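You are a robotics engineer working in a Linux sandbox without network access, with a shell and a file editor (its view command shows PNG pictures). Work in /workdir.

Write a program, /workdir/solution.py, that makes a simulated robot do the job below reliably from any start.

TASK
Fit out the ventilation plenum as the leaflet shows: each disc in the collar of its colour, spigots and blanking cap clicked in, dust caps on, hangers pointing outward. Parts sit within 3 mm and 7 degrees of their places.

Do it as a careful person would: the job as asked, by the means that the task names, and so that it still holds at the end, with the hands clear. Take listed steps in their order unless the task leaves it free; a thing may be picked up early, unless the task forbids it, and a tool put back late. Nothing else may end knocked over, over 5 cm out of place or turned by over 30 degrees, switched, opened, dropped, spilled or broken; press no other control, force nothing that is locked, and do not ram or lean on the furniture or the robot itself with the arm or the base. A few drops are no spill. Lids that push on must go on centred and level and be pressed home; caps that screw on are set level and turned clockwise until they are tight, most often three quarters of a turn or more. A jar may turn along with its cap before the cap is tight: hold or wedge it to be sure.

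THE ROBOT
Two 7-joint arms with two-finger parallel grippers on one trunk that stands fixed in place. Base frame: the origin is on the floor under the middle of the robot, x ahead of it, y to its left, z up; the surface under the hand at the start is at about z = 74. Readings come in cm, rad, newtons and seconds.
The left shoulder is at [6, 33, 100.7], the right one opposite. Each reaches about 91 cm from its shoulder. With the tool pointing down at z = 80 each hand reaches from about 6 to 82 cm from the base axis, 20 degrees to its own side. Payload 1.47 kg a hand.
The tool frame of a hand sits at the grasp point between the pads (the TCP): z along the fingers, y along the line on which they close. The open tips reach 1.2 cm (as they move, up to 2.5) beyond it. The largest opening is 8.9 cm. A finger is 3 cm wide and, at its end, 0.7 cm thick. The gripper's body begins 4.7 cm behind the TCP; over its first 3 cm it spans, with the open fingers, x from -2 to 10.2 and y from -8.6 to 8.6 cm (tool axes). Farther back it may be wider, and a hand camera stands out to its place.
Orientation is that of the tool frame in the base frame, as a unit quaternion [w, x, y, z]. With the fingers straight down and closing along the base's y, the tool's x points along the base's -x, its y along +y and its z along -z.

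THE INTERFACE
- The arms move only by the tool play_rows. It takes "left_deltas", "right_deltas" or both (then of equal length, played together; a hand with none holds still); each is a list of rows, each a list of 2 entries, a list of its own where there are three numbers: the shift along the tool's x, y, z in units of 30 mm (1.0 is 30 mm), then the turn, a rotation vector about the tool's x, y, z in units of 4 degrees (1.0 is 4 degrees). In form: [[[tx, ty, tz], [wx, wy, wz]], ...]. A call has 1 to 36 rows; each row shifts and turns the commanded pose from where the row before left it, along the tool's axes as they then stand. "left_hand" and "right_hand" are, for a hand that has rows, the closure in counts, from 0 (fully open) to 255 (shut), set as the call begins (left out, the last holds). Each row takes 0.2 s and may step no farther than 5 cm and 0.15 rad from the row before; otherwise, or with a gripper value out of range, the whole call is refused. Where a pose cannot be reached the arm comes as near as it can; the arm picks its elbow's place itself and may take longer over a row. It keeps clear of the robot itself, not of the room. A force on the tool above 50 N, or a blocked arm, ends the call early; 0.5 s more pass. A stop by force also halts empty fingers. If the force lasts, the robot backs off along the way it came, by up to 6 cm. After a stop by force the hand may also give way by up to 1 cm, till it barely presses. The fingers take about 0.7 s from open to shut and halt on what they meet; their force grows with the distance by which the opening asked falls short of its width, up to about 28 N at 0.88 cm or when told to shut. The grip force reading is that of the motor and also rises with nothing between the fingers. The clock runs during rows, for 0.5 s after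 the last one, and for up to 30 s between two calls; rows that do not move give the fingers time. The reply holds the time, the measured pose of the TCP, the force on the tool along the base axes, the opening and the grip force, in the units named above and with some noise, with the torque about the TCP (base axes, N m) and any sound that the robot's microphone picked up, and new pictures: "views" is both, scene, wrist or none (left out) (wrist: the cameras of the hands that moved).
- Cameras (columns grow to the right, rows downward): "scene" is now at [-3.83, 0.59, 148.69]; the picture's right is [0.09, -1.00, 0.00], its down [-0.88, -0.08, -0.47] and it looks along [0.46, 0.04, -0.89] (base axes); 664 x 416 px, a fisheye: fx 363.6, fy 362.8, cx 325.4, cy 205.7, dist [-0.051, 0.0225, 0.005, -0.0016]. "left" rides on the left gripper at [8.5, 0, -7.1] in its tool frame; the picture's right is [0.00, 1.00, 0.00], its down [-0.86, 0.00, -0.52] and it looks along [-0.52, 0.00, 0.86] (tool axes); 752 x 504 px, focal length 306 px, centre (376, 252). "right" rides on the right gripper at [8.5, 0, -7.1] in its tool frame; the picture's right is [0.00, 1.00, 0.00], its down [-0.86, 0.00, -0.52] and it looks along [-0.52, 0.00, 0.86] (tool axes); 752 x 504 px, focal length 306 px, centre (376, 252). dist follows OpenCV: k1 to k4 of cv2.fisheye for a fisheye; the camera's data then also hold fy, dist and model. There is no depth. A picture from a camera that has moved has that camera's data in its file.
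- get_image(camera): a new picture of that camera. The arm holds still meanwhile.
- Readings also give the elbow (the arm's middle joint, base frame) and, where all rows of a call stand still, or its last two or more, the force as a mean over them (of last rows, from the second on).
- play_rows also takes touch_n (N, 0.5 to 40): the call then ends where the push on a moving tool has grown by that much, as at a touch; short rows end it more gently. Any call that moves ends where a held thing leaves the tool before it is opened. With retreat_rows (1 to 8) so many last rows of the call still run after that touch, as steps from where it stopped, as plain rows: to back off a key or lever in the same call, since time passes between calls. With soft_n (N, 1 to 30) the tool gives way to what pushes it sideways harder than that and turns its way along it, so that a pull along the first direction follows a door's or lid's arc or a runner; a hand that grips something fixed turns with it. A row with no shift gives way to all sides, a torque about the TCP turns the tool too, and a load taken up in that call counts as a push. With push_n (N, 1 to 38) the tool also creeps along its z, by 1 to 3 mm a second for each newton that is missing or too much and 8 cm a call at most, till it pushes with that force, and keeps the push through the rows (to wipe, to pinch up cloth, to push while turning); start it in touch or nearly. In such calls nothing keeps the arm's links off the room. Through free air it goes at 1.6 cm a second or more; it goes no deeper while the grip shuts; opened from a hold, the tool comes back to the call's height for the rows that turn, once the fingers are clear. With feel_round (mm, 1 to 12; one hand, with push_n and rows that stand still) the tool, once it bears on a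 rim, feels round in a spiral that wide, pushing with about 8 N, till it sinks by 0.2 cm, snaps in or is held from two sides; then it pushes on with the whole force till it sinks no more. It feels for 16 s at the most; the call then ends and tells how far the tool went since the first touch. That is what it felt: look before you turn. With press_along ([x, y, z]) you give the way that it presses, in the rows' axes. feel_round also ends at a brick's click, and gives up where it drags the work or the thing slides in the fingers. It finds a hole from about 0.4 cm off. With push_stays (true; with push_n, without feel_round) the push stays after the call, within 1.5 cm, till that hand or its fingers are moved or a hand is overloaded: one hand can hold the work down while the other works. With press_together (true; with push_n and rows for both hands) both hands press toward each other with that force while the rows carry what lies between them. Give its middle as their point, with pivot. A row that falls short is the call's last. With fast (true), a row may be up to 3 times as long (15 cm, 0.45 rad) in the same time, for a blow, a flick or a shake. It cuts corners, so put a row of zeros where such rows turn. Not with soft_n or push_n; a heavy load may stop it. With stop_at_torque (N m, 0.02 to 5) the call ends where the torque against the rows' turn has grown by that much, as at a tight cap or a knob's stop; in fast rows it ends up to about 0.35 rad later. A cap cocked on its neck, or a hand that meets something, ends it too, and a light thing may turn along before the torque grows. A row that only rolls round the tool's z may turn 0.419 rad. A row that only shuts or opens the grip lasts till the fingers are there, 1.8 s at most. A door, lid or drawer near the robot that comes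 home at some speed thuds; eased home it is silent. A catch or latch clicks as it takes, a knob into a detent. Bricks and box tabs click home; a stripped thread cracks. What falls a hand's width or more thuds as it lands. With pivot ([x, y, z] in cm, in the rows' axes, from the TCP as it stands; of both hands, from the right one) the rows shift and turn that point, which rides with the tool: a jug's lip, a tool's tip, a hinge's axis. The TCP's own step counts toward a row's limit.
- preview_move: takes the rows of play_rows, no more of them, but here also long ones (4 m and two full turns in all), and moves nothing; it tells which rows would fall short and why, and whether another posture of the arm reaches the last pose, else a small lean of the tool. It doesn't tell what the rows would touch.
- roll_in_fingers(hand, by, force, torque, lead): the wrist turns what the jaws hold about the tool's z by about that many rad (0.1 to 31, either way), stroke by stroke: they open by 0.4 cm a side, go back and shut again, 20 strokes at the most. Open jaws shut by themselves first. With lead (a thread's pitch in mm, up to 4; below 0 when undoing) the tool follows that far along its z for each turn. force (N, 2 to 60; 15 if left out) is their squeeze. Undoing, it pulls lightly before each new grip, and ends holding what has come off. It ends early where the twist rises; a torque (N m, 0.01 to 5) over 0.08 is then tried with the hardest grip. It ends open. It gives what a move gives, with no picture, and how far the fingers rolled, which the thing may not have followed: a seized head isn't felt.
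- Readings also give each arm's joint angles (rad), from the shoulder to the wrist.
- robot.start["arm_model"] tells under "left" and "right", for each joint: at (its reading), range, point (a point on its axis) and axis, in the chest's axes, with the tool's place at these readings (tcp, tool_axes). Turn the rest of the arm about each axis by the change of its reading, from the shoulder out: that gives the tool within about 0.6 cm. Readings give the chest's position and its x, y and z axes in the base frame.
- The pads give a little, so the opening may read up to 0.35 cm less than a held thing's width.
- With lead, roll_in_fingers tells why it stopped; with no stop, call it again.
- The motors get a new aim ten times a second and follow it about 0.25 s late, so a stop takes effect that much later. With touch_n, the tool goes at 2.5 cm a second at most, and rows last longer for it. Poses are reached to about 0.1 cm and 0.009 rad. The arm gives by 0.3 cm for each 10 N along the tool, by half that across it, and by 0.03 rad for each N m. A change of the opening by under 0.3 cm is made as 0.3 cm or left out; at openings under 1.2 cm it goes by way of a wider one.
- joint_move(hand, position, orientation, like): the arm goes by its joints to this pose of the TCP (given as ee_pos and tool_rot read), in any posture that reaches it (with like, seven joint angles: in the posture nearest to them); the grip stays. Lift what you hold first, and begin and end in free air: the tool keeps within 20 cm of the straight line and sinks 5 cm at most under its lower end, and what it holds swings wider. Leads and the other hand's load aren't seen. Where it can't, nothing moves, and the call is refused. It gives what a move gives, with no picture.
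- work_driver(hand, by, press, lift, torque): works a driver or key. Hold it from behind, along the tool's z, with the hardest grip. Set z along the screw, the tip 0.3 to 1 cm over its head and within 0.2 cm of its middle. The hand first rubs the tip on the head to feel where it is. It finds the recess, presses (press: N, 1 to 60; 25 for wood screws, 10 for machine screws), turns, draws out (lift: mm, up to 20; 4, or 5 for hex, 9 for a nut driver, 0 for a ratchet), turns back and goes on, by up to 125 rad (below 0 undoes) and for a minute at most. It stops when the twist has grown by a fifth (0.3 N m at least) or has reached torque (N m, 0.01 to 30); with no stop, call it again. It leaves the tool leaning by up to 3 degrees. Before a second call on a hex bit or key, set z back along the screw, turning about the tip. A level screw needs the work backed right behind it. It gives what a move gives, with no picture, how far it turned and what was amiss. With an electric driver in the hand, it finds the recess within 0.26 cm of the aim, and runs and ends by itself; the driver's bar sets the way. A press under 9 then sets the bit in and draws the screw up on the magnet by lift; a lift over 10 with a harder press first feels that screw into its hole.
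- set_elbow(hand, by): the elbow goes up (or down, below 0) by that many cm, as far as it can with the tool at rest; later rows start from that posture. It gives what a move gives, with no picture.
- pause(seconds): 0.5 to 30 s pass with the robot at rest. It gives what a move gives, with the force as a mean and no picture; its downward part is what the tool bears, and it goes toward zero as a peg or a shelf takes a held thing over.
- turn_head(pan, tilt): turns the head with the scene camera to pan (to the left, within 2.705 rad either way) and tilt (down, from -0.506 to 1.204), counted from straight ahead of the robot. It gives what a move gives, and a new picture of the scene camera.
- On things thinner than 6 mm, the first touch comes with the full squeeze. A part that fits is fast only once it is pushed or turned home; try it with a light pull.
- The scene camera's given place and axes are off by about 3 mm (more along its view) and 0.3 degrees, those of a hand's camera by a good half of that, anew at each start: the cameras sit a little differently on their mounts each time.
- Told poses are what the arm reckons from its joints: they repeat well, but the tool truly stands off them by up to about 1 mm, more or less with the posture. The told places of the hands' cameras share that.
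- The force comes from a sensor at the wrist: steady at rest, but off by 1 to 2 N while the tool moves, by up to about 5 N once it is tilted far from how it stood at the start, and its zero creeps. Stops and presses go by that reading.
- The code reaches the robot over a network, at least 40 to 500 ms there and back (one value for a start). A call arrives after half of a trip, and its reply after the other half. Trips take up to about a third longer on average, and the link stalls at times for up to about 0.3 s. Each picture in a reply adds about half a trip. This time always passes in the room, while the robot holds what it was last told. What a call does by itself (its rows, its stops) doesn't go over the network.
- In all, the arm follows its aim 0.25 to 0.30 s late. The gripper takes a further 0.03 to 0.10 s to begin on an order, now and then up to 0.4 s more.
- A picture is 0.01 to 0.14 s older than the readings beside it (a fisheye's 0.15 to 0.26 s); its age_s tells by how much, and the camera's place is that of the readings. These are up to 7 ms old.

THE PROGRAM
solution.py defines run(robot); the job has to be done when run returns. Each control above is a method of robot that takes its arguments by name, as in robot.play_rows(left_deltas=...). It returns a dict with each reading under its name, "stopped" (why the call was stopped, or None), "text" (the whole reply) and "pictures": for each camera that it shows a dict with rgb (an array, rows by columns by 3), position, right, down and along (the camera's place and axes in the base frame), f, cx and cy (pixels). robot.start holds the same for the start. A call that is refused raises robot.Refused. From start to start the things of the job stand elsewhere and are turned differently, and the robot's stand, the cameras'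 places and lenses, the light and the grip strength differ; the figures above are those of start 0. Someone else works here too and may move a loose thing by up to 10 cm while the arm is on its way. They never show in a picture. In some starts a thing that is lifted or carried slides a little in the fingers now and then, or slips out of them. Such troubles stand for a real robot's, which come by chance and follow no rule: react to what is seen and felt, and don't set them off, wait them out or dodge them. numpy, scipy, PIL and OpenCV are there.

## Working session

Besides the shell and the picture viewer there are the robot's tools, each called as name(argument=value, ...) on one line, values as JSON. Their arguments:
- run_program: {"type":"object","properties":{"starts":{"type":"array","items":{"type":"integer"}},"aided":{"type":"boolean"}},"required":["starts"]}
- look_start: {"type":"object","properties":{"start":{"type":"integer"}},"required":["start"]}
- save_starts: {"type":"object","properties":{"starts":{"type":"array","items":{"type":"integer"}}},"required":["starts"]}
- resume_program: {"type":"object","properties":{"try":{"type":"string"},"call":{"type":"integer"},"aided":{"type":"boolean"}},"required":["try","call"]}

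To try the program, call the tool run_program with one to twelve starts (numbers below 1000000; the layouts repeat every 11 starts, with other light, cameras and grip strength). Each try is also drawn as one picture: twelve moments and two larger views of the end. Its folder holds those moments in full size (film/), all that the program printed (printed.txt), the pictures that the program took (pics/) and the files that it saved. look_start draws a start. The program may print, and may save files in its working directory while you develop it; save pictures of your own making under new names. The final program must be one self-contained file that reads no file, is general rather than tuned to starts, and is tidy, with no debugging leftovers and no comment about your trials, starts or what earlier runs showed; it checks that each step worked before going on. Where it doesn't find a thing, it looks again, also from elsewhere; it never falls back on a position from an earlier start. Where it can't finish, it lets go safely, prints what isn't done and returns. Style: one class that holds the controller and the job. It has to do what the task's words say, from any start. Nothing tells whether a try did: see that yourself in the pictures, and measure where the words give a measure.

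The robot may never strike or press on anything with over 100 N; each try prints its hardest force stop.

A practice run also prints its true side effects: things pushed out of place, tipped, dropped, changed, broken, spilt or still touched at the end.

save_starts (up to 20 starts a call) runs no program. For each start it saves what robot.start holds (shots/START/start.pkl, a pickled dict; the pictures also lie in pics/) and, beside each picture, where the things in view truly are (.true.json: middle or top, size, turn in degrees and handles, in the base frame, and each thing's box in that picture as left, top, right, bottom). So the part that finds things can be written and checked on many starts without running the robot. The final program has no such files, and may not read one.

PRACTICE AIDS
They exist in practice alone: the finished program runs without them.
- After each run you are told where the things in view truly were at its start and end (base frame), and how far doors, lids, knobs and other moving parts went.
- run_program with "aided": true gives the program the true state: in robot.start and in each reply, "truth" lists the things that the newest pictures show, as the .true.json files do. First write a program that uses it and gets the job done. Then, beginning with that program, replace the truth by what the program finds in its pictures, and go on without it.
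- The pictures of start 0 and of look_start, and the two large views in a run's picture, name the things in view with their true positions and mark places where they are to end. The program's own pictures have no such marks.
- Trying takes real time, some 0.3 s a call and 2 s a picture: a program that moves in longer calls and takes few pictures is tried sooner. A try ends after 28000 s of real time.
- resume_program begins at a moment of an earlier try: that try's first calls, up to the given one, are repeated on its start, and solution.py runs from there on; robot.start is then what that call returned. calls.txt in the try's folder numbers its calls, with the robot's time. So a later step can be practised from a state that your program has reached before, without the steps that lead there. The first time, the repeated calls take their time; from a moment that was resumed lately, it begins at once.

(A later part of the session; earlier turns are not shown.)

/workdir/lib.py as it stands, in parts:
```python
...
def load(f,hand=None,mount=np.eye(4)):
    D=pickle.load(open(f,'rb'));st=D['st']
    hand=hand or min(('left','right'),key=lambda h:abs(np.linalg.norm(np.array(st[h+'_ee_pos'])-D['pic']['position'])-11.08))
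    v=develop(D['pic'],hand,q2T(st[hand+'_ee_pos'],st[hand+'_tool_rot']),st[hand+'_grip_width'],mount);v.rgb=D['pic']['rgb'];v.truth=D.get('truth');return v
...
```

```bash
cd /workdir && cat e1.py && python -c "
import pickle,numpy as np
s=pickle.load(open('shots/0/start.pkl','rb'))
print(s.keys())
np.set_printoptions(precision=3,suppress=True,linewidth=200)
for h in ('left','right'):
    m=s['arm_model'][h]
    for k in m: print(h,k,np.array(m[k]))
print(s['text'][:1500] if 'text' in s else '')
"; ls runs; ls runs/006_start0 runs/005_start4; cat runs/006_start0/printed.txt | cut -c1-330 | head -90
```

```text
Y=lambda a:Rz(a)@DOWN
def run(robot):
    b=B(robot);Z=[[0,0,0],[0,0,0]]
    Rp=Rz(-.37);o=np.array([42.564,14.163,74]);W=lambda p:np.array(p,float)@Rp.T+o
    col=lambda i,j,z:W((.345+i*4.14,j*8.48,z))
    cnt=lambda w:int(np.clip((8.88-w)/.035,0,255))
    tip=lambda w:math.sqrt(30.25-(w/2-.9)**2)-2.99
    def show(h,tag):
        print('>>',tag,np.round(b.pose(h)[0],2),b.st[h+'_contact_force'],b.st[h+'_grip_width'],b.st['time_s'],'|',b.rep.get('stopped'),'|',[l for l in b.rep['text'].split('\n') if not l.startswith(('left_','right_','time_s','chest','head'))],[k for k in b.rep if not k.startswith(('left_','right_'))] if tag=='touch0' else '')
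    def down(h,d,tag,**kw):
        p,R=b.pose(h);b.upd(robot.play_rows(**{h+'_deltas':b.rows(p,R,p-[0,0,d],R,.4)},**kw));show(h,tag)
    def push(h,f,tag,n=5,**kw):
        R=b.pose(h)[1];b.upd(robot.play_rows(**{h+'_deltas':[Z]*n},push_n=f,press_along=list(map(float,-R[2])),**kw));show(h,tag)
    def pick(h,p,R,w):
        p=np.array(p,float)
        b.mv({h:(np.r_[p[:2],97],R)},{h:cnt(w)},fast=True);b.go(h,p,R);b.grip(h,255);b.go(h,np.r_[p[:2],97])
    def over(h,p,R,name):
        b.mv({h:(np.r_[p[:2],97],R)},fast=True);b.go(h,p,R);b.go(h,p,R);b.snap(h,name+'_over')
    def leave(h,w,name):
        b.grip(h,cnt(w));show(h,'open');p,R=b.pose(h);b.go(h,p+[0,0,8]);b.snap(h,name+'_done');b.go(h,np.r_[p[:2],100])
    h='left';b.jm(h,(45,25,105),Y(180))
    b.jm('right',(45,-30,108),Y(180))
    pick(h,(57.7,14.7,77.25),Y(90),3);over(h,col(-1,1,3.25+3+7.5),Y(180),'disc');down(h,3.6,'touch0',touch_n=3);push(h,4,'p4');leave(h,2.2,'disc')
    pick(h,(47.4,46.0,78.15),Y(170),3);over(h,col(1,0,4.15+8.9+1),Y(90),'black');down(h,3,'touch',touch_n=3)
    for f in(6,12,20,30,38):push(h,f,f'p{f}')
    leave(h,2.2,'black')
    pick(h,(48.4,35.0,78.8),Y(180),7);over(h,col(-1,1,4.8+8.9+1),Y(180),'spig');down(h,3,'touch',touch_n=3)
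    for f in(6,12,20,30,38):push(h,f,f'p{f}')
    leave(h,6.6,'spig')
    pick(h,(32.5,50.8,78.25),Y(140),3);over(h,col(-1,1,4.25+13.2+1),Y(90),'cap');down(h,3,'touch',touch_n=3)
    for f in(6,12,20,30):push(h,f,f'p{f}')
    leave(h,2.2,'cap')
    pick(h,(59.0,27.3,78.8),Y(270),7);over(h,col(1,1,4.8+8.9+1)+[.35,0,0],Y(180),'spig2');down(h,3,'touch',touch_n=3)
    push(h,30,'feel',feel_round=5);push(h,38,'p38')
    leave(h,6.6,'spig2')
    b.mv({h:((40,40,108),Y(180))},fast=True)
    h='right';RH=Rz(-66)@Ry(71.3);pH=np.array([66.6,-22.2,74.15])-RH@[1.5,0,-4.25]
    f=math.radians(45);z=np.array([math.sin(f),0,-math.cos(f)]);x=np.array([-math.cos(f),0,-math.sin(f)]);G=np.c_[x,np.cross(z,x),z];g=np.array([.6,0,-1.2])-z*1.2
    pick(h,pH+RH@g,RH@G,5.8)
    RT=Rp@Rz(90);pT=W((0,13.83,6.6+8.5+1))
    b.mv({h:(np.r_[(pT+RT@g)[:2],99],RT@G)},fast=True);b.go(h,pT+RT@g,RT@G);b.go(h,pT+RT@g,RT@G);b.snap(h,'hang_over')
    down(h,6,'touch',touch_n=3)
    for f in(6,12):push(h,f,f'p{f}')
    b.snap(h,'hang_in')
    leave(h,5.5,'hang')
    b.mv({h:((40,-30,108),Y(180))},fast=True)
    b.mv({'left':b.cam_at('left',W((0,9,10)),25,180+60,45)},fast=True);b.snap('left','end1')
dict_keys(['stopped', 'text', 'time_s', 'left_ee_pos', 'left_tool_rot', 'left_contact_force', 'left_ft_torque', 'left_grip_width', 'left_grasp_force', 'left_joint angles', 'left_elbow', 'right_ee_pos', 'right_tool_rot', 'right_contact_force', 'right_ft_torque', 'right_grip_width', 'right_grasp_force', 'right_joint angles', 'right_elbow', 'chest position', 'chest axes', 'head pan, tilt', 'pictures', 'arm_model'])
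left at [ 1.18  -0.507 -0.783  2.092 -0.358  1.435 -2.627]
left range [[-3.054  3.054]
 [-2.025  2.059]
 [-3.054  3.054]
 [-0.052  3.159]
 [-3.054  3.054]
 [-1.658  3.107]
 [-3.054  3.054]]
left point [[ 6.   33.    0.  ]
 [ 6.   33.    0.  ]
 [ 0.58 46.15 25.61]
 [ 5.24 44.56 27.42]
 [36.98 29.74 29.93]
 [36.98 29.74 29.93]
 [43.6  26.04 20.22]]
left axis [[ 0.     0.    -1.   ]
 [ 0.924  0.381  0.   ]
 [ 0.185 -0.449 -0.874]
 [ 0.42   0.84  -0.343]
 [-0.863  0.487  0.137]
 [ 0.492  0.871  0.005]
 [-0.001 -0.005  1.   ]]
left slides [False False False False False False False]
left tcp [43.61 26.12  5.24]
left tool_axes [[-1.    -0.001 -0.001]
 [-0.001  1.     0.005]
 [ 0.001  0.005 -1.   ]]
right at [ 1.126 -0.505 -0.443  2.079 -0.21   1.527 -2.4  ]
right range [[-3.054  3.054]
 [-2.025  2.059]
 [-3.054  3.054]
 [-0.052  3.159]
 [-3.054  3.054]
 [-1.658  3.107]
 [-3.054  3.054]]
right point [[  6.   -33.     0.  ]
 [  6.   -33.     0.  ]
 [ -0.11 -45.8   25.64]
 [  3.71 -43.02  27.94]
 [ 30.27 -20.86  33.99]
 [ 30.27 -20.86  33.99]
 [ 35.88 -15.74  24.29]]
right axis [[ 0.     0.     1.   ]
 [-0.902  0.431  0.   ]
 [-0.208 -0.437  0.875]
 [-0.654  0.728  0.207]
 [ 0.737  0.675 -0.044]
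 [-0.676  0.737 -0.001]
 [ 0.    -0.001 -1.   ]]
right slides [False False False False False False False]
right tcp [ 35.88 -15.75   9.31]
right tool_axes [[-1.    -0.    -0.   ]
 [-0.     1.    -0.001]
 [ 0.    -0.001 -1.   ]]
time_s: 0.0
left_ee_pos: [43.59, 26.11, 105.96]
left_tool_rot: [0.0, 0.0, 1.0, 0.003]
left_contact_force: [0.0, 0.0, 0.0]
left_ft_torque: [0.0, 0.0, 0.0]
left_grip_width: 8.88
left_grasp_force: 0.0
left_joint angles: [1.18, -0.508, -0.784, 2.093, -0.358, 1.435, -2.627]
left_elbow: [5.19, 44.61, 128.09]
right_ee_pos: [35.89, -15.74, 110.01]
right_tool_rot: [0.0, 0.0, 1.0, -0.001]
right_contact_force: [0.0, 0.0, 0.0]
right_ft_torque: [0.0, 0.0, 0.0]
right_grip_width: 8.88
right_grasp_force: 0.0
right_joint angles: [1.126, -0.504, -0.443, 2.079, -0.209, 1.527, -2.4]
right_elbow: [3.7, -43.0, 128.62]
chest position: [0.0, -0.01, 100.71]
chest axes: [[1.0, 0.0, 0.0], [0.0, 1.0, 0.0], [0.0, 0.0, 1.0]]
head pan, tilt: [0.093, 1.087]
002_start1
003_start0
004_start0
005_start0
005_start1
005_start10
005_start2
005_start3
005_start4
005_start5
005_start6
005_start7
005_start8
005_start9
006_start0
runs/005_start4:
calls.txt
film
film.png
pics
printed.txt
s_l0.pkl
s_l0.png
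s_l1.pkl
s_l1.png
s_l2.pkl
s_l2.png
s_r0.pkl
s_r0.png
s_r1.pkl
s_r1.png
s_r2.pkl
s_r2.png
solution.py

runs/006_start0:
black_done.pkl
black_done.png
black_over.pkl
black_over.png
calls.txt
cap_done.pkl
cap_done.png
cap_over.pkl
cap_over.png
disc_done.pkl
disc_done.png
disc_over.pkl
disc_over.png
end1.pkl
end1.png
film
film.png
hang_done.pkl
hang_done.png
hang_in.pkl
hang_in.png
hang_over.pkl
hang_over.png
pics
printed.txt
solution.py
spig2_done.pkl
spig2_done.png
spig2_over.pkl
spig2_over.png
spig_done.pkl
spig_done.png
spig_over.pkl
spig_over.png
left jm [ 45.  25. 105.] err [ 0.02  0.01 -0.03] 0.28 F [0.0, 0.0, 0.1] q [ 0.2  -0.27  0.    2.09  0.    1.33  0.2 ] [ 0.21 -0.28 -0.01  2.09 -0.    1.33  0.21] t 4.0
right jm [ 45. -30. 108.] err [ 0.01 -0.05 -0.02] 0.16 F [0.3, -0.2, 0.3] q [ 0.08 -0.3   0.    2.02  0.    1.42  0.08] [ 0.08 -0.3  -0.    2.02 -0.    1.42  0.08] t 7.7
left mv 5 [57.7 14.7 97. ] err [-0.07 -0.06  0.02] 0.49 w 2.97 q [ 0.3   0.26  0.05  1.7  -0.01  1.19 -1.22] t 9.5
STOP stopped in row 5 (left hand): the force on the tool passed its limit at 50 N (the readings are from after the stop); the commanded pose is now the measured one
left go [57.7  14.7  77.25] err [-0.09 -0.03  0.18] 0.52 F [0.3, 0.3, 2.3] w 2.99 q [ 0.29  0.53  0.05  1.91 -0.04  0.71 -1.2 ] t 11.5
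left grip 255 1.24 27.7 12.6
left go [57.7 14.7 97. ] err [-0.05  0.02  0.07] 0.18 F [0.2, -0.1, -0.4] w 1.24 q [ 0.27  0.27  0.08  1.69 -0.02  1.2  -1.21] t 14.3
left mv 5 [38.82 22.67 97.  ] err [ 0.04 -0.01 -0.1 ] 0.43 w 1.24 q [ 0.2  -0.43  0.09  2.45  0.05  1.12  0.26] t 16.2
left go [38.82 22.67 87.75] err [0.02 0.04 0.08] 0.26 F [0.4, 0.0, 0.3] w 1.24 q [ 0.2  -0.3   0.1   2.62  0.04  0.82  0.27] t 17.6
left go [38.82 22.67 87.75] err [ 0.02 -0.05 -0.05] 0.16 F [-0.2, -0.2, 0.1] w 1.24 q [ 0.2  -0.29  0.1   2.62  0.04  0.81  0.27] t 18.5
STOP stopped in row 6 (left hand): the force on the tool changed by as much as was asked; the commanded pose now lies on the row's line, as far along as the tool got
>> touch0 [38.86 22.62 86.02] [0.0, 0.0, 0.2] 1.24 20.8 | stopped in row 6 (left hand): the force on the tool changed by as much as was asked; the commanded pose now lies on the row's line, as far along as the tool got | ["left joints allow a turn about the tool's z of: [3.491, -3.491]", 'stops so far: 1, the hardest at 50 N', "
>> p4 [38.81 22.64 85.2 ] [-0.1, -0.1, 0.0] 1.24 22.5 | None | ["left joints allow a turn about the tool's z of: [3.491, -3.491]", 'stops so far: 1, the hardest at 50 N'] 
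left grip 190 2.32 0.1 23.8
>> open [38.81 22.64 85.21] [-0.2, 0.0, 0.1] 2.32 23.8 | None | ["left joints allow a turn about the tool's z of: [3.491, -3.491]", 'stops so far: 1, the hardest at 50 N'] 
left go [38.81 22.64 93.21] err [ 0.06 -0.01  0.06] 0.26 F [-0.7, 0.2, 0.1] w 2.32 q [ 0.2  -0.39  0.1   2.53  0.04  1.    0.27] t 25.0
left go [ 38.81  22.64 100.  ] err [ 0.04 -0.03 -0.08] 0.16 F [0.3, 0.2, -0.3] w 2.32 q [ 0.2  -0.45  0.09  2.38  0.04  1.21  0.27] t 26.4
left mv 3 [47.4 46.  97. ] err [ 0.12 -0.16  0.15] 0.42 w 2.99 q [ 0.01 -0.12 -0.3   2.15 -0.04  1.1  -0.44] t 28.5
left go [47.4  46.   78.15] err [-0.1   0.05 -0.04] 0.33 F [-0.1, 0.0, 0.4] w 2.99 q [-0.02  0.23 -0.28  2.38  0.12  0.55 -0.56] t 31.1
left grip 255 0.81 28.1 32.4
left go [47.4 46.  97. ] err [-0.06  0.09 -0.02] 0.26 F [-0.1, -0.3, -0.5] w 0.81 q [ 0.   -0.12 -0.29  2.16 -0.04  1.1  -0.44] t 34.1
left mv 5 [47.05 14.13 97.  ] err [-0.04  0.05  0.1 ] 0.18 w 0.81 q [ 0.39 -0.06  0.04  2.1   0.    1.1  -1.14] t 36.6
left go [47.05 14.13 88.05] err [ 0.01 -0.13 -0.02] 0.18 F [-0.1, -0.1, 0.2] w 0.81 q [ 0.39  0.05  0.04  2.24 -0.    0.84 -1.14] t 38.7
left go [47.05 14.13 88.05] err [-0.02 -0.   -0.05] 0.18 F [0.0, 0.0, 0.0] w 0.81 q [ 0.39  0.05  0.04  2.25 -0.    0.84 -1.14] t 39.6
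STOP stopped in row 7 (left hand): the force on the tool changed by as much as was asked; the commanded pose now lies on the row's line, as far along as the tool got
>> touch [47.07 14.13 86.09] [-0.6, 0.0, 0.5] 0.81 42.1 | stopped in row 7 (left hand): the force on the tool changed by as much as was asked; the commanded pose now lies on the row's line, as far along as the tool got | ["left joints allow a turn about the tool's z of: [1.92, -4.189]", 'stops so far: 1, the hardest at 50 N', "s
>> p6 [47.08 14.12 86.07] [-2.5, 0.8, 6.3] 0.81 43.8 | None | ["left joints allow a turn about the tool's z of: [1.92, -4.189]", 'stops so far: 1, the hardest at 50 N'] 
>> p12 [47.1  14.11 86.06] [-5.1, 2.2, 12.2] 0.81 45.7 | None | ["left joints allow a turn about the tool's z of: [1.92, -4.189]", 'stops so far: 1, the hardest at 50 N'] 
>> p20 [47.11 14.1  86.04] [-9.1, 4.3, 20.3] 0.81 47.5 | None | ["left joints allow a turn about the tool's z of: [1.92, -4.189]", 'stops so far: 1, the hardest at 50 N'] 
>> p30 [47.02 14.13 85.95] [-14.1, 6.7, 30.7] 0.81 49.2 | None | ["left joints allow a turn about the tool's z of: [1.92, -4.189]", 'heard: snap', 'stops so far: 1, the hardest at 50 N'] 
>> p38 [47.02 14.13 85.95] [-17.8, 8.5, 38.4] 0.81 50.9 | None | ["left joints allow a turn about the tool's z of: [1.92, -4.189]", 'stops so far: 1, the hardest at 50 N'] 
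left grip 190 2.28 0.1 52.9
>> open [47.01 14.14 85.94] [0.0, 0.1, 0.3] 2.28 52.9 | None | ["left joints allow a turn about the tool's z of: [1.92, -4.189]", 'stops so far: 1, the hardest at 50 N'] 
left go [47.01 14.14 93.94] err [ 0.    0.08 -1.9 ] 0.11 F [0.0, 0.1, 0.1] w 2.28 q [ 0.38 -0.01  0.05  2.19 -0.    0.96 -1.14] t 54.0
left go [ 47.01  14.14 100.  ] err [ 0.04 -0.04 -0.02] 0.11 F [0.2, 0.1, -0.1] w 2.28 q [ 0.38 -0.08  0.05  2.03  0.    1.19 -1.14] t 55.4
left mv 5 [48.4 35.  97. ] err [-0.01  0.05 -0.12] 0.68 w 7.04 q [ 0.07 -0.15 -0.12  2.2  -0.01  1.09 -0.04] t 57.2
left go [48.4 35.  78.8] err [-0.03  0.13  0.02] 0.26 F [0.1, 0.1, 0.2] w 7.04 q [ 0.06  0.18 -0.11  2.41  0.04  0.56 -0.08] t 58.9
left grip 255 5.59 27.8 60.8
left go [48.4 35.  97. ] err [-0.08  0.01 -0.06] 0.16 F [0.1, 0.1, -0.4] w 5.59 q [ 0.07 -0.15 -0.11  2.19 -0.03  1.1  -0.03] t 62.5
left mv 2 [38.82 22.67 97.  ] err [0.09 0.09 0.1 ] 0.23 w 5.59 q [ 0.2  -0.43  0.09  2.44  0.04  1.13  0.26] t 64.4
left go [38.82 22.67 88.7 ] err [-0.01  0.07  0.02] 0.38 F [0.0, 0.1, 0.2] w 5.59 q [ 0.2  -0.32  0.1   2.61  0.04  0.85  0.26] t 65.8
left go [38.82 22.67 88.7 ] err [-0.1  -0.08 -0.01] 0.26 F [0.0, 0.2, 0.1] w 5.59 q [ 0.2  -0.32  0.11  2.61  0.05  0.85  0.27] t 67.5
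STOP stopped in row 7 (left hand): the force on the tool changed by as much as was asked; the commanded pose now lies on the row's line, as far along as the tool got
>> touch [38.74 22.58 86.83] [0.0, -0.1, 1.4] 5.59 69.9 | stopped in row 7 (left hand): the force on the tool changed by as much as was asked; the commanded pose now lies on the row's line, as far along as the tool got | ["left joints allow a turn about the tool's z of: [3.491, -3.491]", 'stops so far: 1, the hardest at 50 N', "
>> p6 [38.76 22.56 86.81] [-1.8, 0.3, 5.3] 5.59 71.6 | None | ["left joints allow a turn about the tool's z of: [3.491, -3.491]", 'stops so far: 1, the hardest at 50 N'] 
>> p12 [38.77 22.54 86.8 ] [-4.4, 1.1, 11.5] 5.59 73.3 | None | ["left joints allow a turn about the tool's z of: [3.491, -3.491]", 'stops so far: 1, the hardest at 50 N'] 
>> p20 [38.71 22.51 86.68] [-9.4, 2.8, 18.9] 5.59 75.1 | None | ["left joints allow a turn about the tool's z of: [3.491, -3.491]", 'heard: snap', 'stops so far: 1, the hardest at 50 N'] 
>> p30 [39.06 22.53 85.63] [-4.5, 3.8, 20.6] 5.59 76.8 | None | ["left joints allow a turn about the tool's z of: [3.491, -3.491]", 'stops so far: 1, the hardest at 50 N'] 
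>> p38 [39.11 22.53 85.42] [-12.2, 4.2, 37.9] 5.59 78.6 | None | ["left joints allow a turn about the tool's z of: [3.491, -3.491]", 'stops so far: 1, the hardest at 50 N'] 
left grip 65 6.6 0.0 80.5
>> open [39.11 22.53 85.42] [0.1, 0.0, 0.3] 6.6 80.5 | None | ["left joints allow a turn about the tool's z of: [3.491, -3.491]", 'stops so far: 1, the hardest at 50 N'] 
left go [39.11 22.53 93.42] err [-0.3   0.02 -1.8 ] 0.34 F [0.1, -0.1, 0.3] w 6.6 q [ 0.2  -0.37  0.11  2.56  0.05  0.95  0.28] t 81.7
left go [ 39.11  22.53 100.  ] err [-0.02  0.03 -0.05] 0.16 F [0.2, 0.0, -0.2] w 6.6 q [ 0.19 -0.44  0.1   2.37  0.04  1.21  0.27] t 83.4
left mv 4 [32.5 50.8 97. ] err [ 0.18 -0.03  0.13] 0.18 w 2.99 q [ 0.05 -0.61 -0.55  2.5  -0.32  1.2  -0.99] t 85.7
left go [32.5  50.8  78.25] err [-0.04  0.07 -0.13] 0.26 F [0.1, -0.1, 0.2] w 2.99 q [ 0.17 -0.13 -0.8   2.78 -0.22  0.46 -1.13] t 88.2
left grip 255 0.81 28.4 89.5
left go [32.5 50.8 97. ] err [-0.03 -0.03  0.06] 0.31 F [0.0, -0.1, 0.2] w 0.81 q [ 0.07 -0.63 -0.56  2.5  -0.34  1.21 -0.98] t 91.4
left mv 4 [38.82 22.67 97.  ] err [ 0.06  0.14 -0.13] 0.3 w 0.81 q [ 0.56 -0.44 -0.23  2.45 -0.11  1.13 -1.17] t 93.7
left go [38.82 22.67 92.45] err [-0.02 -0.1   0.  ] 0.26 F [0.0, 0.1, 0.1] w 0.81 q [ 0.56 -0.39 -0.24  2.54 -0.11  0.98 -1.18] t 95.8
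left go [38.82 22.67 92.45] err [-0.02  0.   -0.01] 0.26 F [0.2, -0.1, 0.2] w 0.81 q [ 0.56 -0.39 -0.24  2.54 -0.11  0.98 -1.17] t 96.8
STOP stopped in row 6 (left hand): the force on the tool changed by as much as was asked; the commanded pose now lies on the row's line, as far along as the tool got
>> touch [38.79 22.61 91.09] [0.1, 0.0, 0.2] 0.81 98.9 | stopped in row 6 (left hand): the force on the tool changed by as much as was asked; the commanded pose now lies on the row's line, as far along as the tool got | ["left joints allow a turn about the tool's z of: [2.618, -5.236]", 'stops so far: 1, the hardest at 50 N', "s
>> p6 [38.82 22.58 90.21] [-2.5, 0.6, 6.8] 0.81 100.6 | None | ["left joints allow a turn about the tool's z of: [2.618, -5.236]", 'stops so far: 1, the hardest at 50 N'] 
>> p12 [38.83 22.59 90.21] [-5.0, -0.8, 11.4] 0.81 102.4 | None | ["left joints allow a turn about the tool's z of: [2.618, -5.236]", 'stops so far: 1, the hardest at 50 N'] 
>> p20 [38.83 22.58 90.21] [-9.0, 0.9, 20.0] 0.81 104.1 | None | ["left joints allow a turn about the tool's z of: [2.618, -5.236]", 'stops so far: 1, the hardest at 50 N'] 
>> p30 [38.83 22.58 90.21] [-14.1, 2.9, 30.7] 0.81 105.9 | None | ["left joints allow a turn about the tool's z of: [2.618, -5.061]", 'stops so far: 1, the hardest at 50 N'] 
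left grip 190 2.28 0.0 107.8
>> open [38.83 22.58 90.2 ] [0.2, -0.2, 0.2] 2.28 107.8 | None | ["left joints allow a turn about the tool's z of: [2.618, -5.236]", 'stops so far: 1, the hardest at 50 N'] 
left go [38.83 22.58 98.2 ] err [-0.04  0.05 -1.39] 0.11 F [0.2, -0.1, 0.4] w 2.28 q [ 0.55 -0.44 -0.22  2.45 -0.11  1.12 -1.17] t 109.0
left go [ 38.83  22.58 100.  ] err [-0.01  0.02  0.06] 0.0 F [0.2, -0.1, 0.2] w 2.28 q [ 0.55 -0.46 -0.2   2.37 -0.1   1.22 -1.17] t 110.2
left mv 9 [59.  27.3 97. ] err [ 0.13 -0.12 -0.02] 0.14 w 7.08 q [ 0.26  0.22 -0.16  1.77  0.04  1.16  1.65] t 112.9
left go [59.  27.3 78.8] err [-0.09  0.01 -0.04] 0.34 F [-0.4, 0.1, 0.0] w 7.08 q [ 0.27  0.46 -0.17  1.98  0.12  0.71  1.59] t 114.6
left grip 255 5.57 27.9 116.5
left go [59.  27.3 97. ] err [-0.08  0.04  0.02] 0.11 F [0.2, -0.2, -0.3] w 5.57 q [ 0.3   0.21 -0.21  1.78  0.04  1.16  1.64] t 118.2
left mv 5 [47.45 22.61 97.  ] err [ 0.05 -0.03  0.01] 0.34 w 5.57 q [ 0.34 -0.14 -0.09  2.19 -0.01  1.09  0.26] t 120.1
left go [47.45 22.61 88.7 ] err [-0.01 -0.07 -0.02] 0.28 F [0.2, 0.1, 0.0] w 5.57 q [ 0.34 -0.03 -0.09  2.32 -0.    0.85  0.24] t 121.5
left go [47.45 22.61 88.7 ] err [-0.02  0.08  0.  ] 0.38 F [0.1, 0.0, 0.1] w 5.57 q [ 0.34 -0.03 -0.09  2.33 -0.    0.85  0.25] t 122.4
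STOP stopped in row 5 (left hand): the force on the tool changed by as much as was asked; the commanded pose now lies on the row's line, as far along as the tool got
>> touch [47.5  22.64 87.69] [0.1, 0.1, 0.5] 5.57 124.4 | stopped in row 5 (left hand): the force on the tool changed by as much as was asked; the commanded pose now lies on the row's line, as far along as the tool got | ["left joints allow a turn about the tool's z of: [3.316, -2.793]", 'stops so far: 1, the hardest at 50 N', "
STOP stopped in row 5 (left hand): it sank and bears again, or is held from two sides; the commanded pose is now the measured one
>> feel [46.9  22.49 86.2 ] [0.1, -0.3, 1.8] 5.52 136.1 | stopped in row 5 (left hand): it sank and bears again, or is held from two sides; the commanded pose is now the measured one | ["left joints allow a turn about the tool's z of: [3.316, -2.618]", 'the left tool went since the first touch: [-0.65, -0.13, -1.46]', 'stops so 
>> p38 [47.09 22.52 85.43] [-12.8, 5.3, 33.9] 5.47 137.8 | None | ["left joints allow a turn about the tool's z of: [3.316, -2.793]", 'heard: snap', 'stops so far: 1, the hardest at 50 N'] 
left grip 65 6.6 0.0 139.8
>> open [47.09 22.52 85.43] [0.2, 0.1, 0.5] 6.6 139.8 | None | ["left joints allow a turn about the tool's z of: [3.316, -2.793]", 'stops so far: 1, the hardest at 50 N'] 
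left go [47.09 22.52 93.43] err [-0.24  0.03 -1.74] 0.34 F [0.0, 0.1, 0.0] w 6.6 q [ 0.32 -0.09 -0.07  2.29 -0.01  0.95  0.28] t 140.9
left go [ 47.09  22.52 100.  ] err [ 0.09 -0.08  0.08] 0.11 F [0.1, 0.0, 0.1] w 6.65 q [ 0.32 -0.16 -0.06  2.12 -0.01  1.2   0.29] t 142.6
left mv 3 [ 40  40 108] err [ 0.    0.04 -0.05] 0.28 w 6.6 q [ 0.16 -0.47 -0.28  2.14 -0.12  1.45 -0.08] t 143.9
right mv 7 [ 67.87 -25.06  97.  ] err [-0.   -0.05  0.05] 0.15 w 5.8 q [-0.07  0.76  0.08  0.98  0.36  1.61 -2.02] t 146.3
right go [ 67.87 -25.06  77.06] err [ 0.02  0.04 -0.03] 0.11 F [0.0, -0.2, -0.1] w 5.8 q [-0.08  0.92  0.1   1.26  0.36  1.18 -2.18] t 148.2
right grip 255 4.0 27.5 150.1
```

View /workdir/start0/pics/000_scene.png

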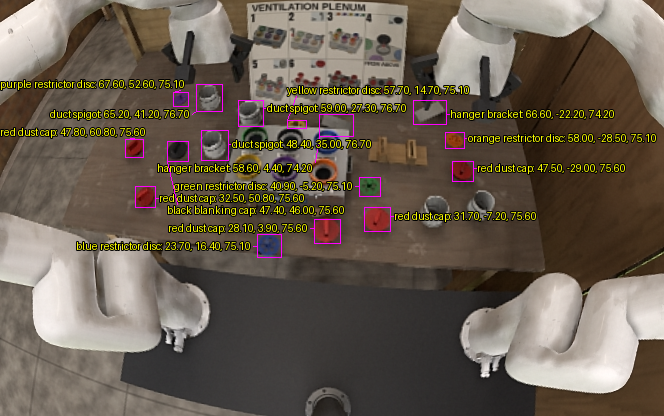

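```bash
cd /workdir && ls v runs/004_start0 shots/0 shots/0/pics; cat runs/006_start0/printed.txt | cut -c1-700 | sed -n '90,130p'; cat mg.py dv.py; cat runs/005_start4/solution.py | tail -25; python - <<'E'
import json
print(json.dumps(json.load(open('/workdir/shots/0/pics/000_scene.true.json')))[:1800])
E
```

```text
runs/004_start0:
L_t180.pkl
L_t180.png
L_t270.pkl
L_t270.png
L_t315.pkl
L_t315.png
L_t45.pkl
L_t45.png
L_t90.pkl
L_t90.png
L_v180.pkl
L_v180.png
L_v270.pkl
L_v270.png
L_v315.pkl
L_v315.png
L_v45.pkl
L_v45.png
L_v90.pkl
L_v90.png
calls.txt
cap_a.pkl
cap_a.png
cap_at.pkl
cap_at.png
cap_b.pkl
cap_b.png
cap_own.pkl
cap_own.png
cap_pre.pkl
cap_pre.png
disc_a.pkl
disc_a.png
disc_at.pkl
disc_at.png
disc_b.pkl
disc_b.png
disc_own.pkl
disc_own.png
disc_pre.pkl
disc_pre.png
film
film.png
g_open_a.pkl
g_open_a.png
g_open_a2.pkl
g_open_a2.png
g_open_b.pkl
g_open_b.png
g_open_b2.pkl
g_open_b2.png
hang_a.pkl
hang_a.png
hang_at.pkl
hang_at.png
hang_b.pkl
hang_b.png
hang_own.pkl
hang_own.png
hang_pre.pkl
hang_pre.png
pics
printed.txt
sleeveL_side.pkl
sleeveL_side.png
sleeveL_top.pkl
sleeveL_top.png
solution.py

shots/0:
pics
start.pkl

shots/0/pics:
000_left.json
000_left.png
000_left.true.json
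000_right.json
000_right.png
000_right.true.json
000_scene.json
000_scene.png
000_scene.true.json

v:
a.png
b.png
c.png
m_a.png
m_b.png
m_c.png
right grip 255 4.0 27.5 150.1
right go [ 67.87 -25.06  97.  ] err [ 0.06 -0.04 -0.21] 0.32 F [0.7, -0.9, -1.3] w 4.0 q [-0.08  0.76  0.09  0.98  0.35  1.6  -2.02] t 151.8
right mv 12 [42.65 27.74 99.  ] err [0.1  0.12 0.29] 0.39 w 4.0 q [0.93 0.44 0.04 1.64 0.86 0.53 1.9 ] t 155.1
right go [42.65 27.74 89.75] err [ 0.1  -0.04  0.05] 0.26 F [0.8, -0.2, -0.6] w 4.0 q [0.87 0.58 0.14 1.68 1.04 0.39 1.65] t 156.4
right go [42.65 27.74 89.75] err [-0.02 -0.07 -0.04] 0.54 F [0.8, -0.3, -0.7] w 4.0 q [0.86 0.58 0.14 1.68 1.03 0.41 1.66] t 157.3
STOP stopped in row 6 (right hand): the force on the tool changed by as much as was asked; the commanded pose now lies on the row's line, as far along as the tool got
>> touch [42.6  27.71 88.03] [0.7, -0.1, 0.5] 4.0 159.5 | stopped in row 6 (right hand): the force on the tool changed by as much as was asked; the commanded pose now lies on the row's line, as far along as the tool got | ["right joints allow a turn about the tool's z of: [1.396, -6.109]", 'stops so far: 1, the hardest at 50 N', "stopped in row 6 (right hand): the force on the tool changed by as much as was asked; the commanded pose now lies on the row's line, as far along as the tool got"] 
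>> p6 [42.58 27.7  87.98] [0.1, -1.3, 5.9] 4.0 161.2 | None | ["right joints allow a turn about the tool's z of: [1.571, -6.109]", 'stops so far: 1, the hardest at 50 N'] 
>> p12 [42.59 27.7  87.94] [-1.1, -2.6, 10.8] 4.0 163.0 | None | ["right joints allow a turn about the tool's z of: [1.571, -6.109]", 'stops so far: 1, the hardest at 50 N'] 
right grip 96 5.57 0.1 165.4
>> open [42.59 27.67 87.96] [0.8, -0.2, 0.8] 5.57 165.4 | None | ["right joints allow a turn about the tool's z of: [1.396, -6.109]", 'stops so far: 1, the hardest at 50 N'] 
right go [42.59 27.67 95.96] err [-0.15 -0.1  -0.96] 0.72 F [0.7, -0.2, -0.1] w 5.57 q [0.9  0.49 0.09 1.68 0.93 0.48 1.8 ] t 166.6
right go [ 42.59  27.67 100.  ] err [0.07 0.02 0.04] 0.16 F [0.9, 0.3, 0.3] w 5.57 q [0.92 0.43 0.04 1.63 0.83 0.56 1.92] t 168.0
right mv 7 [ 40 -30 108] err [-0.13  0.    0.01] 0.62 w 5.57 q [ 0.62 -0.53 -0.4   2.16 -0.19  1.46  0.29] t 170.1
left mv 4 [46.49 29.86 96.82] err [-0.05 -0.14  0.  ] 0.38 w 6.65 q [ 0.1  -0.11 -0.13  2.15  0.2   1.24  0.95] t 171.7
import sys,cv2,numpy as np
# usage: mg.py out cols scale rot files...
out,cols,sc,rot=sys.argv[1],int(sys.argv[2]),float(sys.argv[3]),int(sys.argv[4])
ims=[]
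for f in sys.argv[5:]:
    crop=None
    if ':' in f: f,c=f.split(':'); crop=list(map(int,c.split(',')))
    im=cv2.imread(f)
    if crop: im=im[crop[1]:crop[3],crop[0]:crop[2]]
    if rot: im=im[::-1,::-1]
    im=cv2.resize(im,None,fx=sc,fy=sc,interpolation=cv2.INTER_CUBIC if sc>1 else cv2.INTER_AREA)
    cv2.putText(im,f.split('/')[-1][:-4],(3,12),0,0.4,(0,255,255),1)
    ims.append(im)
H=max(i.shape[0] for i in ims);W=max(i.shape[1] for i in ims)
rows=(len(ims)+cols-1)//cols
o=np.zeros((rows*H,cols*W,3),np.uint8)
for k,i in enumerate(ims): o[k//cols*H:k//cols*H+i.shape[0],k%cols*W:k%cols*W+i.shape[1]]=i
cv2.imwrite(out,o)
import pickle,cv2,numpy as np
from scipy.spatial.transform import Rotation as Rot
class V:
    def __init__(s,f,d=None):
        D=pickle.load(open(f,'rb'));p=D['pic'];s.D=D;s.p=p;s.rgb=p['rgb']
        s.C0=np.array(p['position'],float);s.R0=Rot.from_matrix(np.array([p['right'],p['down'],p['along']]).T).as_matrix();s.f=p['f'];s.c=np.array([p['cx'],p['cy']])
        s.set(np.zeros(6) if d is None else d)
    def set(s,d):
        s.C=s.C0+s.R0@d[:3];s.R=s.R0@Rot.from_rotvec(d[3:6]).as_matrix()
    def proj(s,X):
        q=(np.asarray(X)-s.C)@s.R;return q[...,:2]/q[...,2:]*s.f+s.c
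    def ray(s,u):
        u=np.asarray(u,float);return np.concatenate([(u-s.c)/s.f,np.ones(u.shape[:-1]+(1,))],-1)@s.R.T
    def onz(s,u,z):
        r=s.ray(u);return s.C+r*((z-s.C[2])/r[...,2:])
    def ortho(s,x0,x1,y0,y1,z,res):
        xs=np.arange(x1,x0,-res);ys=np.arange(y1,y0,-res)
        X=np.stack(np.broadcast_arrays(xs[:,None],ys[None],z),-1);u=s.proj(X).astype(np.float32)
        return cv2.remap(s.rgb,u[...,0],u[...,1],cv2.INTER_CUBIC)
def tri(vs,us):
    A=np.zeros((3,3));b=np.zeros(3)
    for v,u in zip(vs,us):
        r=v.ray(u);r/=np.linalg.norm(r);M=np.eye(3)-np.outer(r,r);A+=M;b+=M@v.C
    X=np.linalg.solve(A,b);return X,[np.round(v.proj(X)-u,1) for v,u in zip(vs,us)]
def crop(rgb,c,w,h,S,pts=(),cols=None):
    M=np.array([[S,0,w/2-c[0]*S],[0,S,h/2-c[1]*S]]);im=cv2.warpAffine(rgb,M,(w,h),flags=cv2.INTER_CUBIC)
    for i,a in enumerate(pts):
        q=np.int32(np.round(M@[a[0],a[1],1]))
        if 0<=q[0]<w-1 and 0<=q[1]<h-1: im[q[1]:q[1]+2,q[0]:q[0]+2]=(0,255,255) if cols is None else cols[i]
    return im
def sheet(f,ims,cols):
    ims=list(ims)+[ims[0]*0]*(-len(ims)%cols)
    cv2.imwrite(f,np.vstack([np.hstack(ims[i:i+cols]) for i in range(0,len(ims),cols)])[:,:,::-1])
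            p1,R1=s.pose(h)
            print(h,'mv',n,np.round(p,2),'err',np.round(p1-p,2),round(np.degrees(Rot.from_matrix(R.T@R1).magnitude()),2),'w',s.st[h+'_grip_width'],'q',np.round(s.st[h+'_joint angles'],2),'t',s.st['time_s'])
def Y(a): return Rz(a)@DOWN
def run(robot):
    b=B(robot);T=robot.start['truth']
    if isinstance(T,dict): T=T['things']
    PL={47.4:(0,44,14),66.1:(1,62,-6),80.1:(2,60,2),49.3:(3,65,0),35.5:(4,48,8),56.4:(5,61,8),42.0:(6,52,6),26.6:(7,44,6),42.3:(8,61,-8),45.3:(9,59,9),81.9:(10,66,-1)}
    n,px,py=PL[[t for t in T if 'blanking' in t['name']][0]['centre'][0]]
    top=lambda x,y,z,az:b.cam_at('',[x,y,z],0,az,0)
    for h,sg in(('left',1),('right',-1)):
        b.jm(h,*top(px+4,py+34*sg,116,180))
    b.snap('left','s_l0');b.snap('right','s_r0')
    b.mv({'left':top(px+12,py+6,116,180)},fast=True);b.snap('left','s_l1')
    b.mv({'left':top(px-8,py+40,114,180),'right':top(px+12,py-12,116,180)},fast=True);b.snap('left','s_l2');b.snap('right','s_r1')
    b.mv({'right':top(px-8,py-38,114,180)},fast=True);b.snap('right','s_r2')
    jobs={0:[('right','hang',[66.6,-22.2,77.3],114,90),('right','disc',[58,-28.5,77.2],180,150)],1:[('left','spig',[46.7,27.5,79.2],180,0),('left','black',[66.1,37.5,77.8],102,150)],2:[('right','cap',[49.1,-32.2,77.8],194,150)]}.get(n,[])
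    for h,name,p,yaw,op in jobs:
        o='left' if h=='right' else 'right';sg=1 if h=='left' else -1;p=np.array(p)
        S=np.array([40,12*sg,104.])
        b.mv({h:(p+[0,0,9],Y(yaw)),o:b.cam_at(o,S+[0,0,-1],19,90*sg,90)},{h:op});b.snap(h,name+'_pre')
        b.go(h,p,step=2); b.snap(h,name+'_at'); b.grip(h,255); b.snap(h,name+'_shut'); b.go(h,p+[0,0,18])
        b.mv({h:(S,Y(180-90*sg))}); b.snap(h,name+'_own'); b.snap(o,name+'_a')
        b.mv({h:(S,Y(180))}); b.snap(o,name+'_b')
        b.mv({h:(S+[0,0,6],Y(180+45*sg))}); b.snap(o,name+'_c')
        b.mv({h:(p+[0,0,15],Y(yaw))});b.go(h,p+[0,0,1]); b.go(h,p-[0,0,1],step=.5,touch_n=4); b.grip(h,op); b.go(h,p+[0,0,18])
{"time_s": 0.0, "things": [{"name": "green restrictor disc", "centre": [40.9, -5.2, 75.1], "size": [5.0, 5.0, 2.2], "yaw": -78.0, "tilt": 0, "foot_top_z": [74.0, 76.2], "box": [359, 177, 380, 196]}, {"name": "red dust cap", "centre": [31.7, -7.2, 75.6], "size": [5.8, 5.8, 3.3], "yaw": 161.0, "tilt": 0, "foot_top_z": [74.0, 77.3], "box": [364, 207, 390, 231]}, {"name": "blue restrictor disc", "centre": [23.7, 16.4, 75.1], "size": [5.0, 5.0, 2.2], "yaw": 45.0, "tilt": 0, "foot_top_z": [74.0, 76.2], "box": [257, 234, 281, 257]}, {"name": "red dust cap", "centre": [47.5, -29.0, 75.6], "size": [5.8, 5.8, 3.3], "yaw": -21.0, "tilt": 0, "foot_top_z": [74.0, 77.3], "box": [452, 161, 473, 181]}, {"name": "yellow restrictor disc", "centre": [57.7, 14.7, 75.1], "size": [5.0, 5.0, 2.2], "yaw": -1.0, "tilt": 0, "foot_top_z": [74.0, 76.2], "box": [287, 120, 306, 128]}, {"name": "red dust cap", "centre": [32.5, 50.8, 75.6], "size": [5.8, 5.8, 3.3], "yaw": -40.0, "tilt": 0, "foot_top_z": [74.0, 77.3], "box": [135, 186, 155, 207]}, {"name": "purple restrictor disc", "centre": [67.6, 52.6, 75.1], "size": [5.0, 5.0, 2.2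], "yaw": -26.0, "tilt": 0, "foot_top_z": [74.0, 76.2], "box": [173, 92, 188, 106]}, {"name": "red dust cap", "centre": [47.8, 60.8, 75.6], "size": [5.8, 5.8, 3.3], "yaw": -32.0, "tilt": 0, "foot_top_z": [74.0, 77.3], "box": [125, 139, 143, 157]}, {"name": "orange restrictor disc", "centre": [58.0, -28.5, 75.1], "size": [5.0, 5.0, 2.2], "yaw": 143.0, "tilt": 0, "foot_top_z": [74.0, 76.2], "box": [445, 132, 464, 148]}, {"name": "red dust cap", "centre": [28.1, 3.9, 75.6], "size": [5.8, 5.8, 3.3], "yaw": 5.0, "tilt": 0, "foot_top_z": [74.0, 77.3], "box": [314, 219, 340, 243]}, {"name": "hanger bracket", "centre": [66.6, -22.2, 74.2], "size": [3.0, 4.0, 8.5], "yaw": -66.0, "ti
```

View /workdir/runs/006_start0/end1.png

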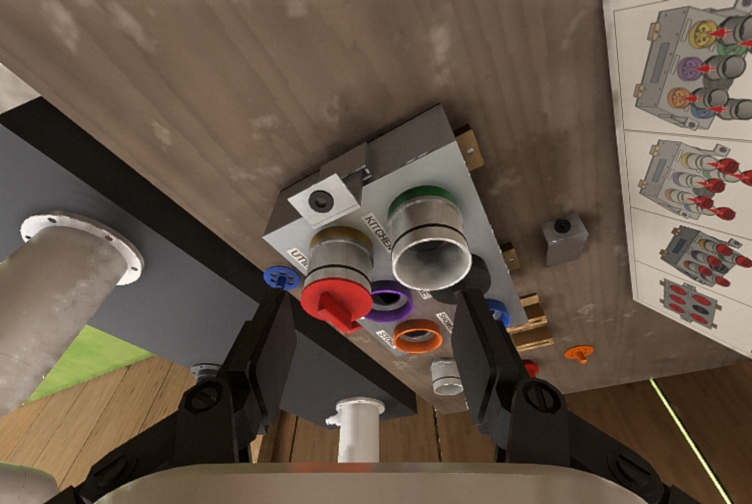

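```bash
cd /workdir && ls runs/002_start1 runs/003_start0 | tr '\n' ' '; cat runs/006_start0/printed.txt | tail -30 | cut -c1-300 | tail -12; cat runs/006_start0/calls.txt | head -5 | cut -c1-400
```

```text
runs/002_start1: pics  runs/003_start0: calls.txt film film.png h1a.pkl h1a.png h1b.pkl h1b.png h1c.pkl h1c.png h1d.pkl h1d.png leaf0.pkl leaf0.png leaf1.pkl leaf1.png leaf2.pkl leaf2.png leaf3.pkl leaf3.png leaf4.pkl leaf4.png leaf5.pkl leaf5.png leaf_all.pkl leaf_all.png pics pl_left.pkl pl_left.png pl_left2.pkl pl_left2.png pl_right.pkl pl_right.png pl_top.pkl pl_top.png printed.txt solution.py sp.pkl sp.png right go [42.65 27.74 89.75] err [ 0.1  -0.04  0.05] 0.26 F [0.8, -0.2, -0.6] w 4.0 q [0.87 0.58 0.14 1.68 1.04 0.39 1.65] t 156.4
right go [42.65 27.74 89.75] err [-0.02 -0.07 -0.04] 0.54 F [0.8, -0.3, -0.7] w 4.0 q [0.86 0.58 0.14 1.68 1.03 0.41 1.66] t 157.3
STOP stopped in row 6 (right hand): the force on the tool changed by as much as was asked; the commanded pose now lies on the row's line, as far along as the tool got
>> touch [42.6  27.71 88.03] [0.7, -0.1, 0.5] 4.0 159.5 | stopped in row 6 (right hand): the force on the tool changed by as much as was asked; the commanded pose now lies on the row's line, as far along as the tool got | ["right joints allow a turn about the tool's z of: [1.396, -6.109]", 'stops so
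>> p6 [42.58 27.7  87.98] [0.1, -1.3, 5.9] 4.0 161.2 | None | ["right joints allow a turn about the tool's z of: [1.571, -6.109]", 'stops so far: 1, the hardest at 50 N'] 
>> p12 [42.59 27.7  87.94] [-1.1, -2.6, 10.8] 4.0 163.0 | None | ["right joints allow a turn about the tool's z of: [1.571, -6.109]", 'stops so far: 1, the hardest at 50 N'] 
right grip 96 5.57 0.1 165.4
>> open [42.59 27.67 87.96] [0.8, -0.2, 0.8] 5.57 165.4 | None | ["right joints allow a turn about the tool's z of: [1.396, -6.109]", 'stops so far: 1, the hardest at 50 N'] 
right go [42.59 27.67 95.96] err [-0.15 -0.1  -0.96] 0.72 F [0.7, -0.2, -0.1] w 5.57 q [0.9  0.49 0.09 1.68 0.93 0.48 1.8 ] t 166.6
right go [ 42.59  27.67 100.  ] err [0.07 0.02 0.04] 0.16 F [0.9, 0.3, 0.3] w 5.57 q [0.92 0.43 0.04 1.63 0.83 0.56 1.92] t 168.0
right mv 7 [ 40 -30 108] err [-0.13  0.    0.01] 0.62 w 5.57 q [ 0.62 -0.53 -0.4   2.16 -0.19  1.46  0.29] t 170.1
left mv 4 [46.49 29.86 96.82] err [-0.05 -0.14  0.  ] 0.38 w 6.65 q [ 0.1  -0.11 -0.13  2.15  0.2   1.24  0.95] t 171.7
1 4.0 s joint_move
2 7.7 s joint_move
3 9.5 s play_rows
4 11.5 s play_rows
5 12.6 s play_rows
```

```bash
cd /workdir && python mg.py v/a.png 1 1.8 1 runs/003_start0/leaf_all.png && python - <<'E'
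import pickle
for f in ['runs/003_start0/leaf_all.pkl']:
    D=pickle.load(open(f,'rb'));print({k:v for k,v in D['pic'].items() if k!='rgb'}); print(D['st'].keys())
E
```

```text
{'position': array([ 50.67,   9.1 , 101.8 ]), 'right': array([-5.0e-04,  1.0e+00, -1.6e-03]), 'down': array([0.4242, 0.0017, 0.9055]), 'along': array([ 9.055e-01, -3.000e-04, -4.242e-01]), 'f': 305.8, 'cx': 376.0, 'cy': 252.0, 'age_s': 0.104}
dict_keys(['stopped', 'text', 'time_s', 'left_ee_pos', 'left_tool_rot', 'left_contact_force', 'left_ft_torque', 'left_grip_width', 'left_grasp_force', 'left_joint angles', 'left_elbow', 'right_ee_pos', 'right_tool_rot', 'right_contact_force', 'right_ft_torque', 'right_grip_width', 'right_grasp_force', 'right_joint angles', 'right_elbow', 'chest position', 'chest axes', 'head pan, tilt', "right joints allow a turn about the tool's z of", "left joints allow a turn about the tool's z of", 'taken'])
```

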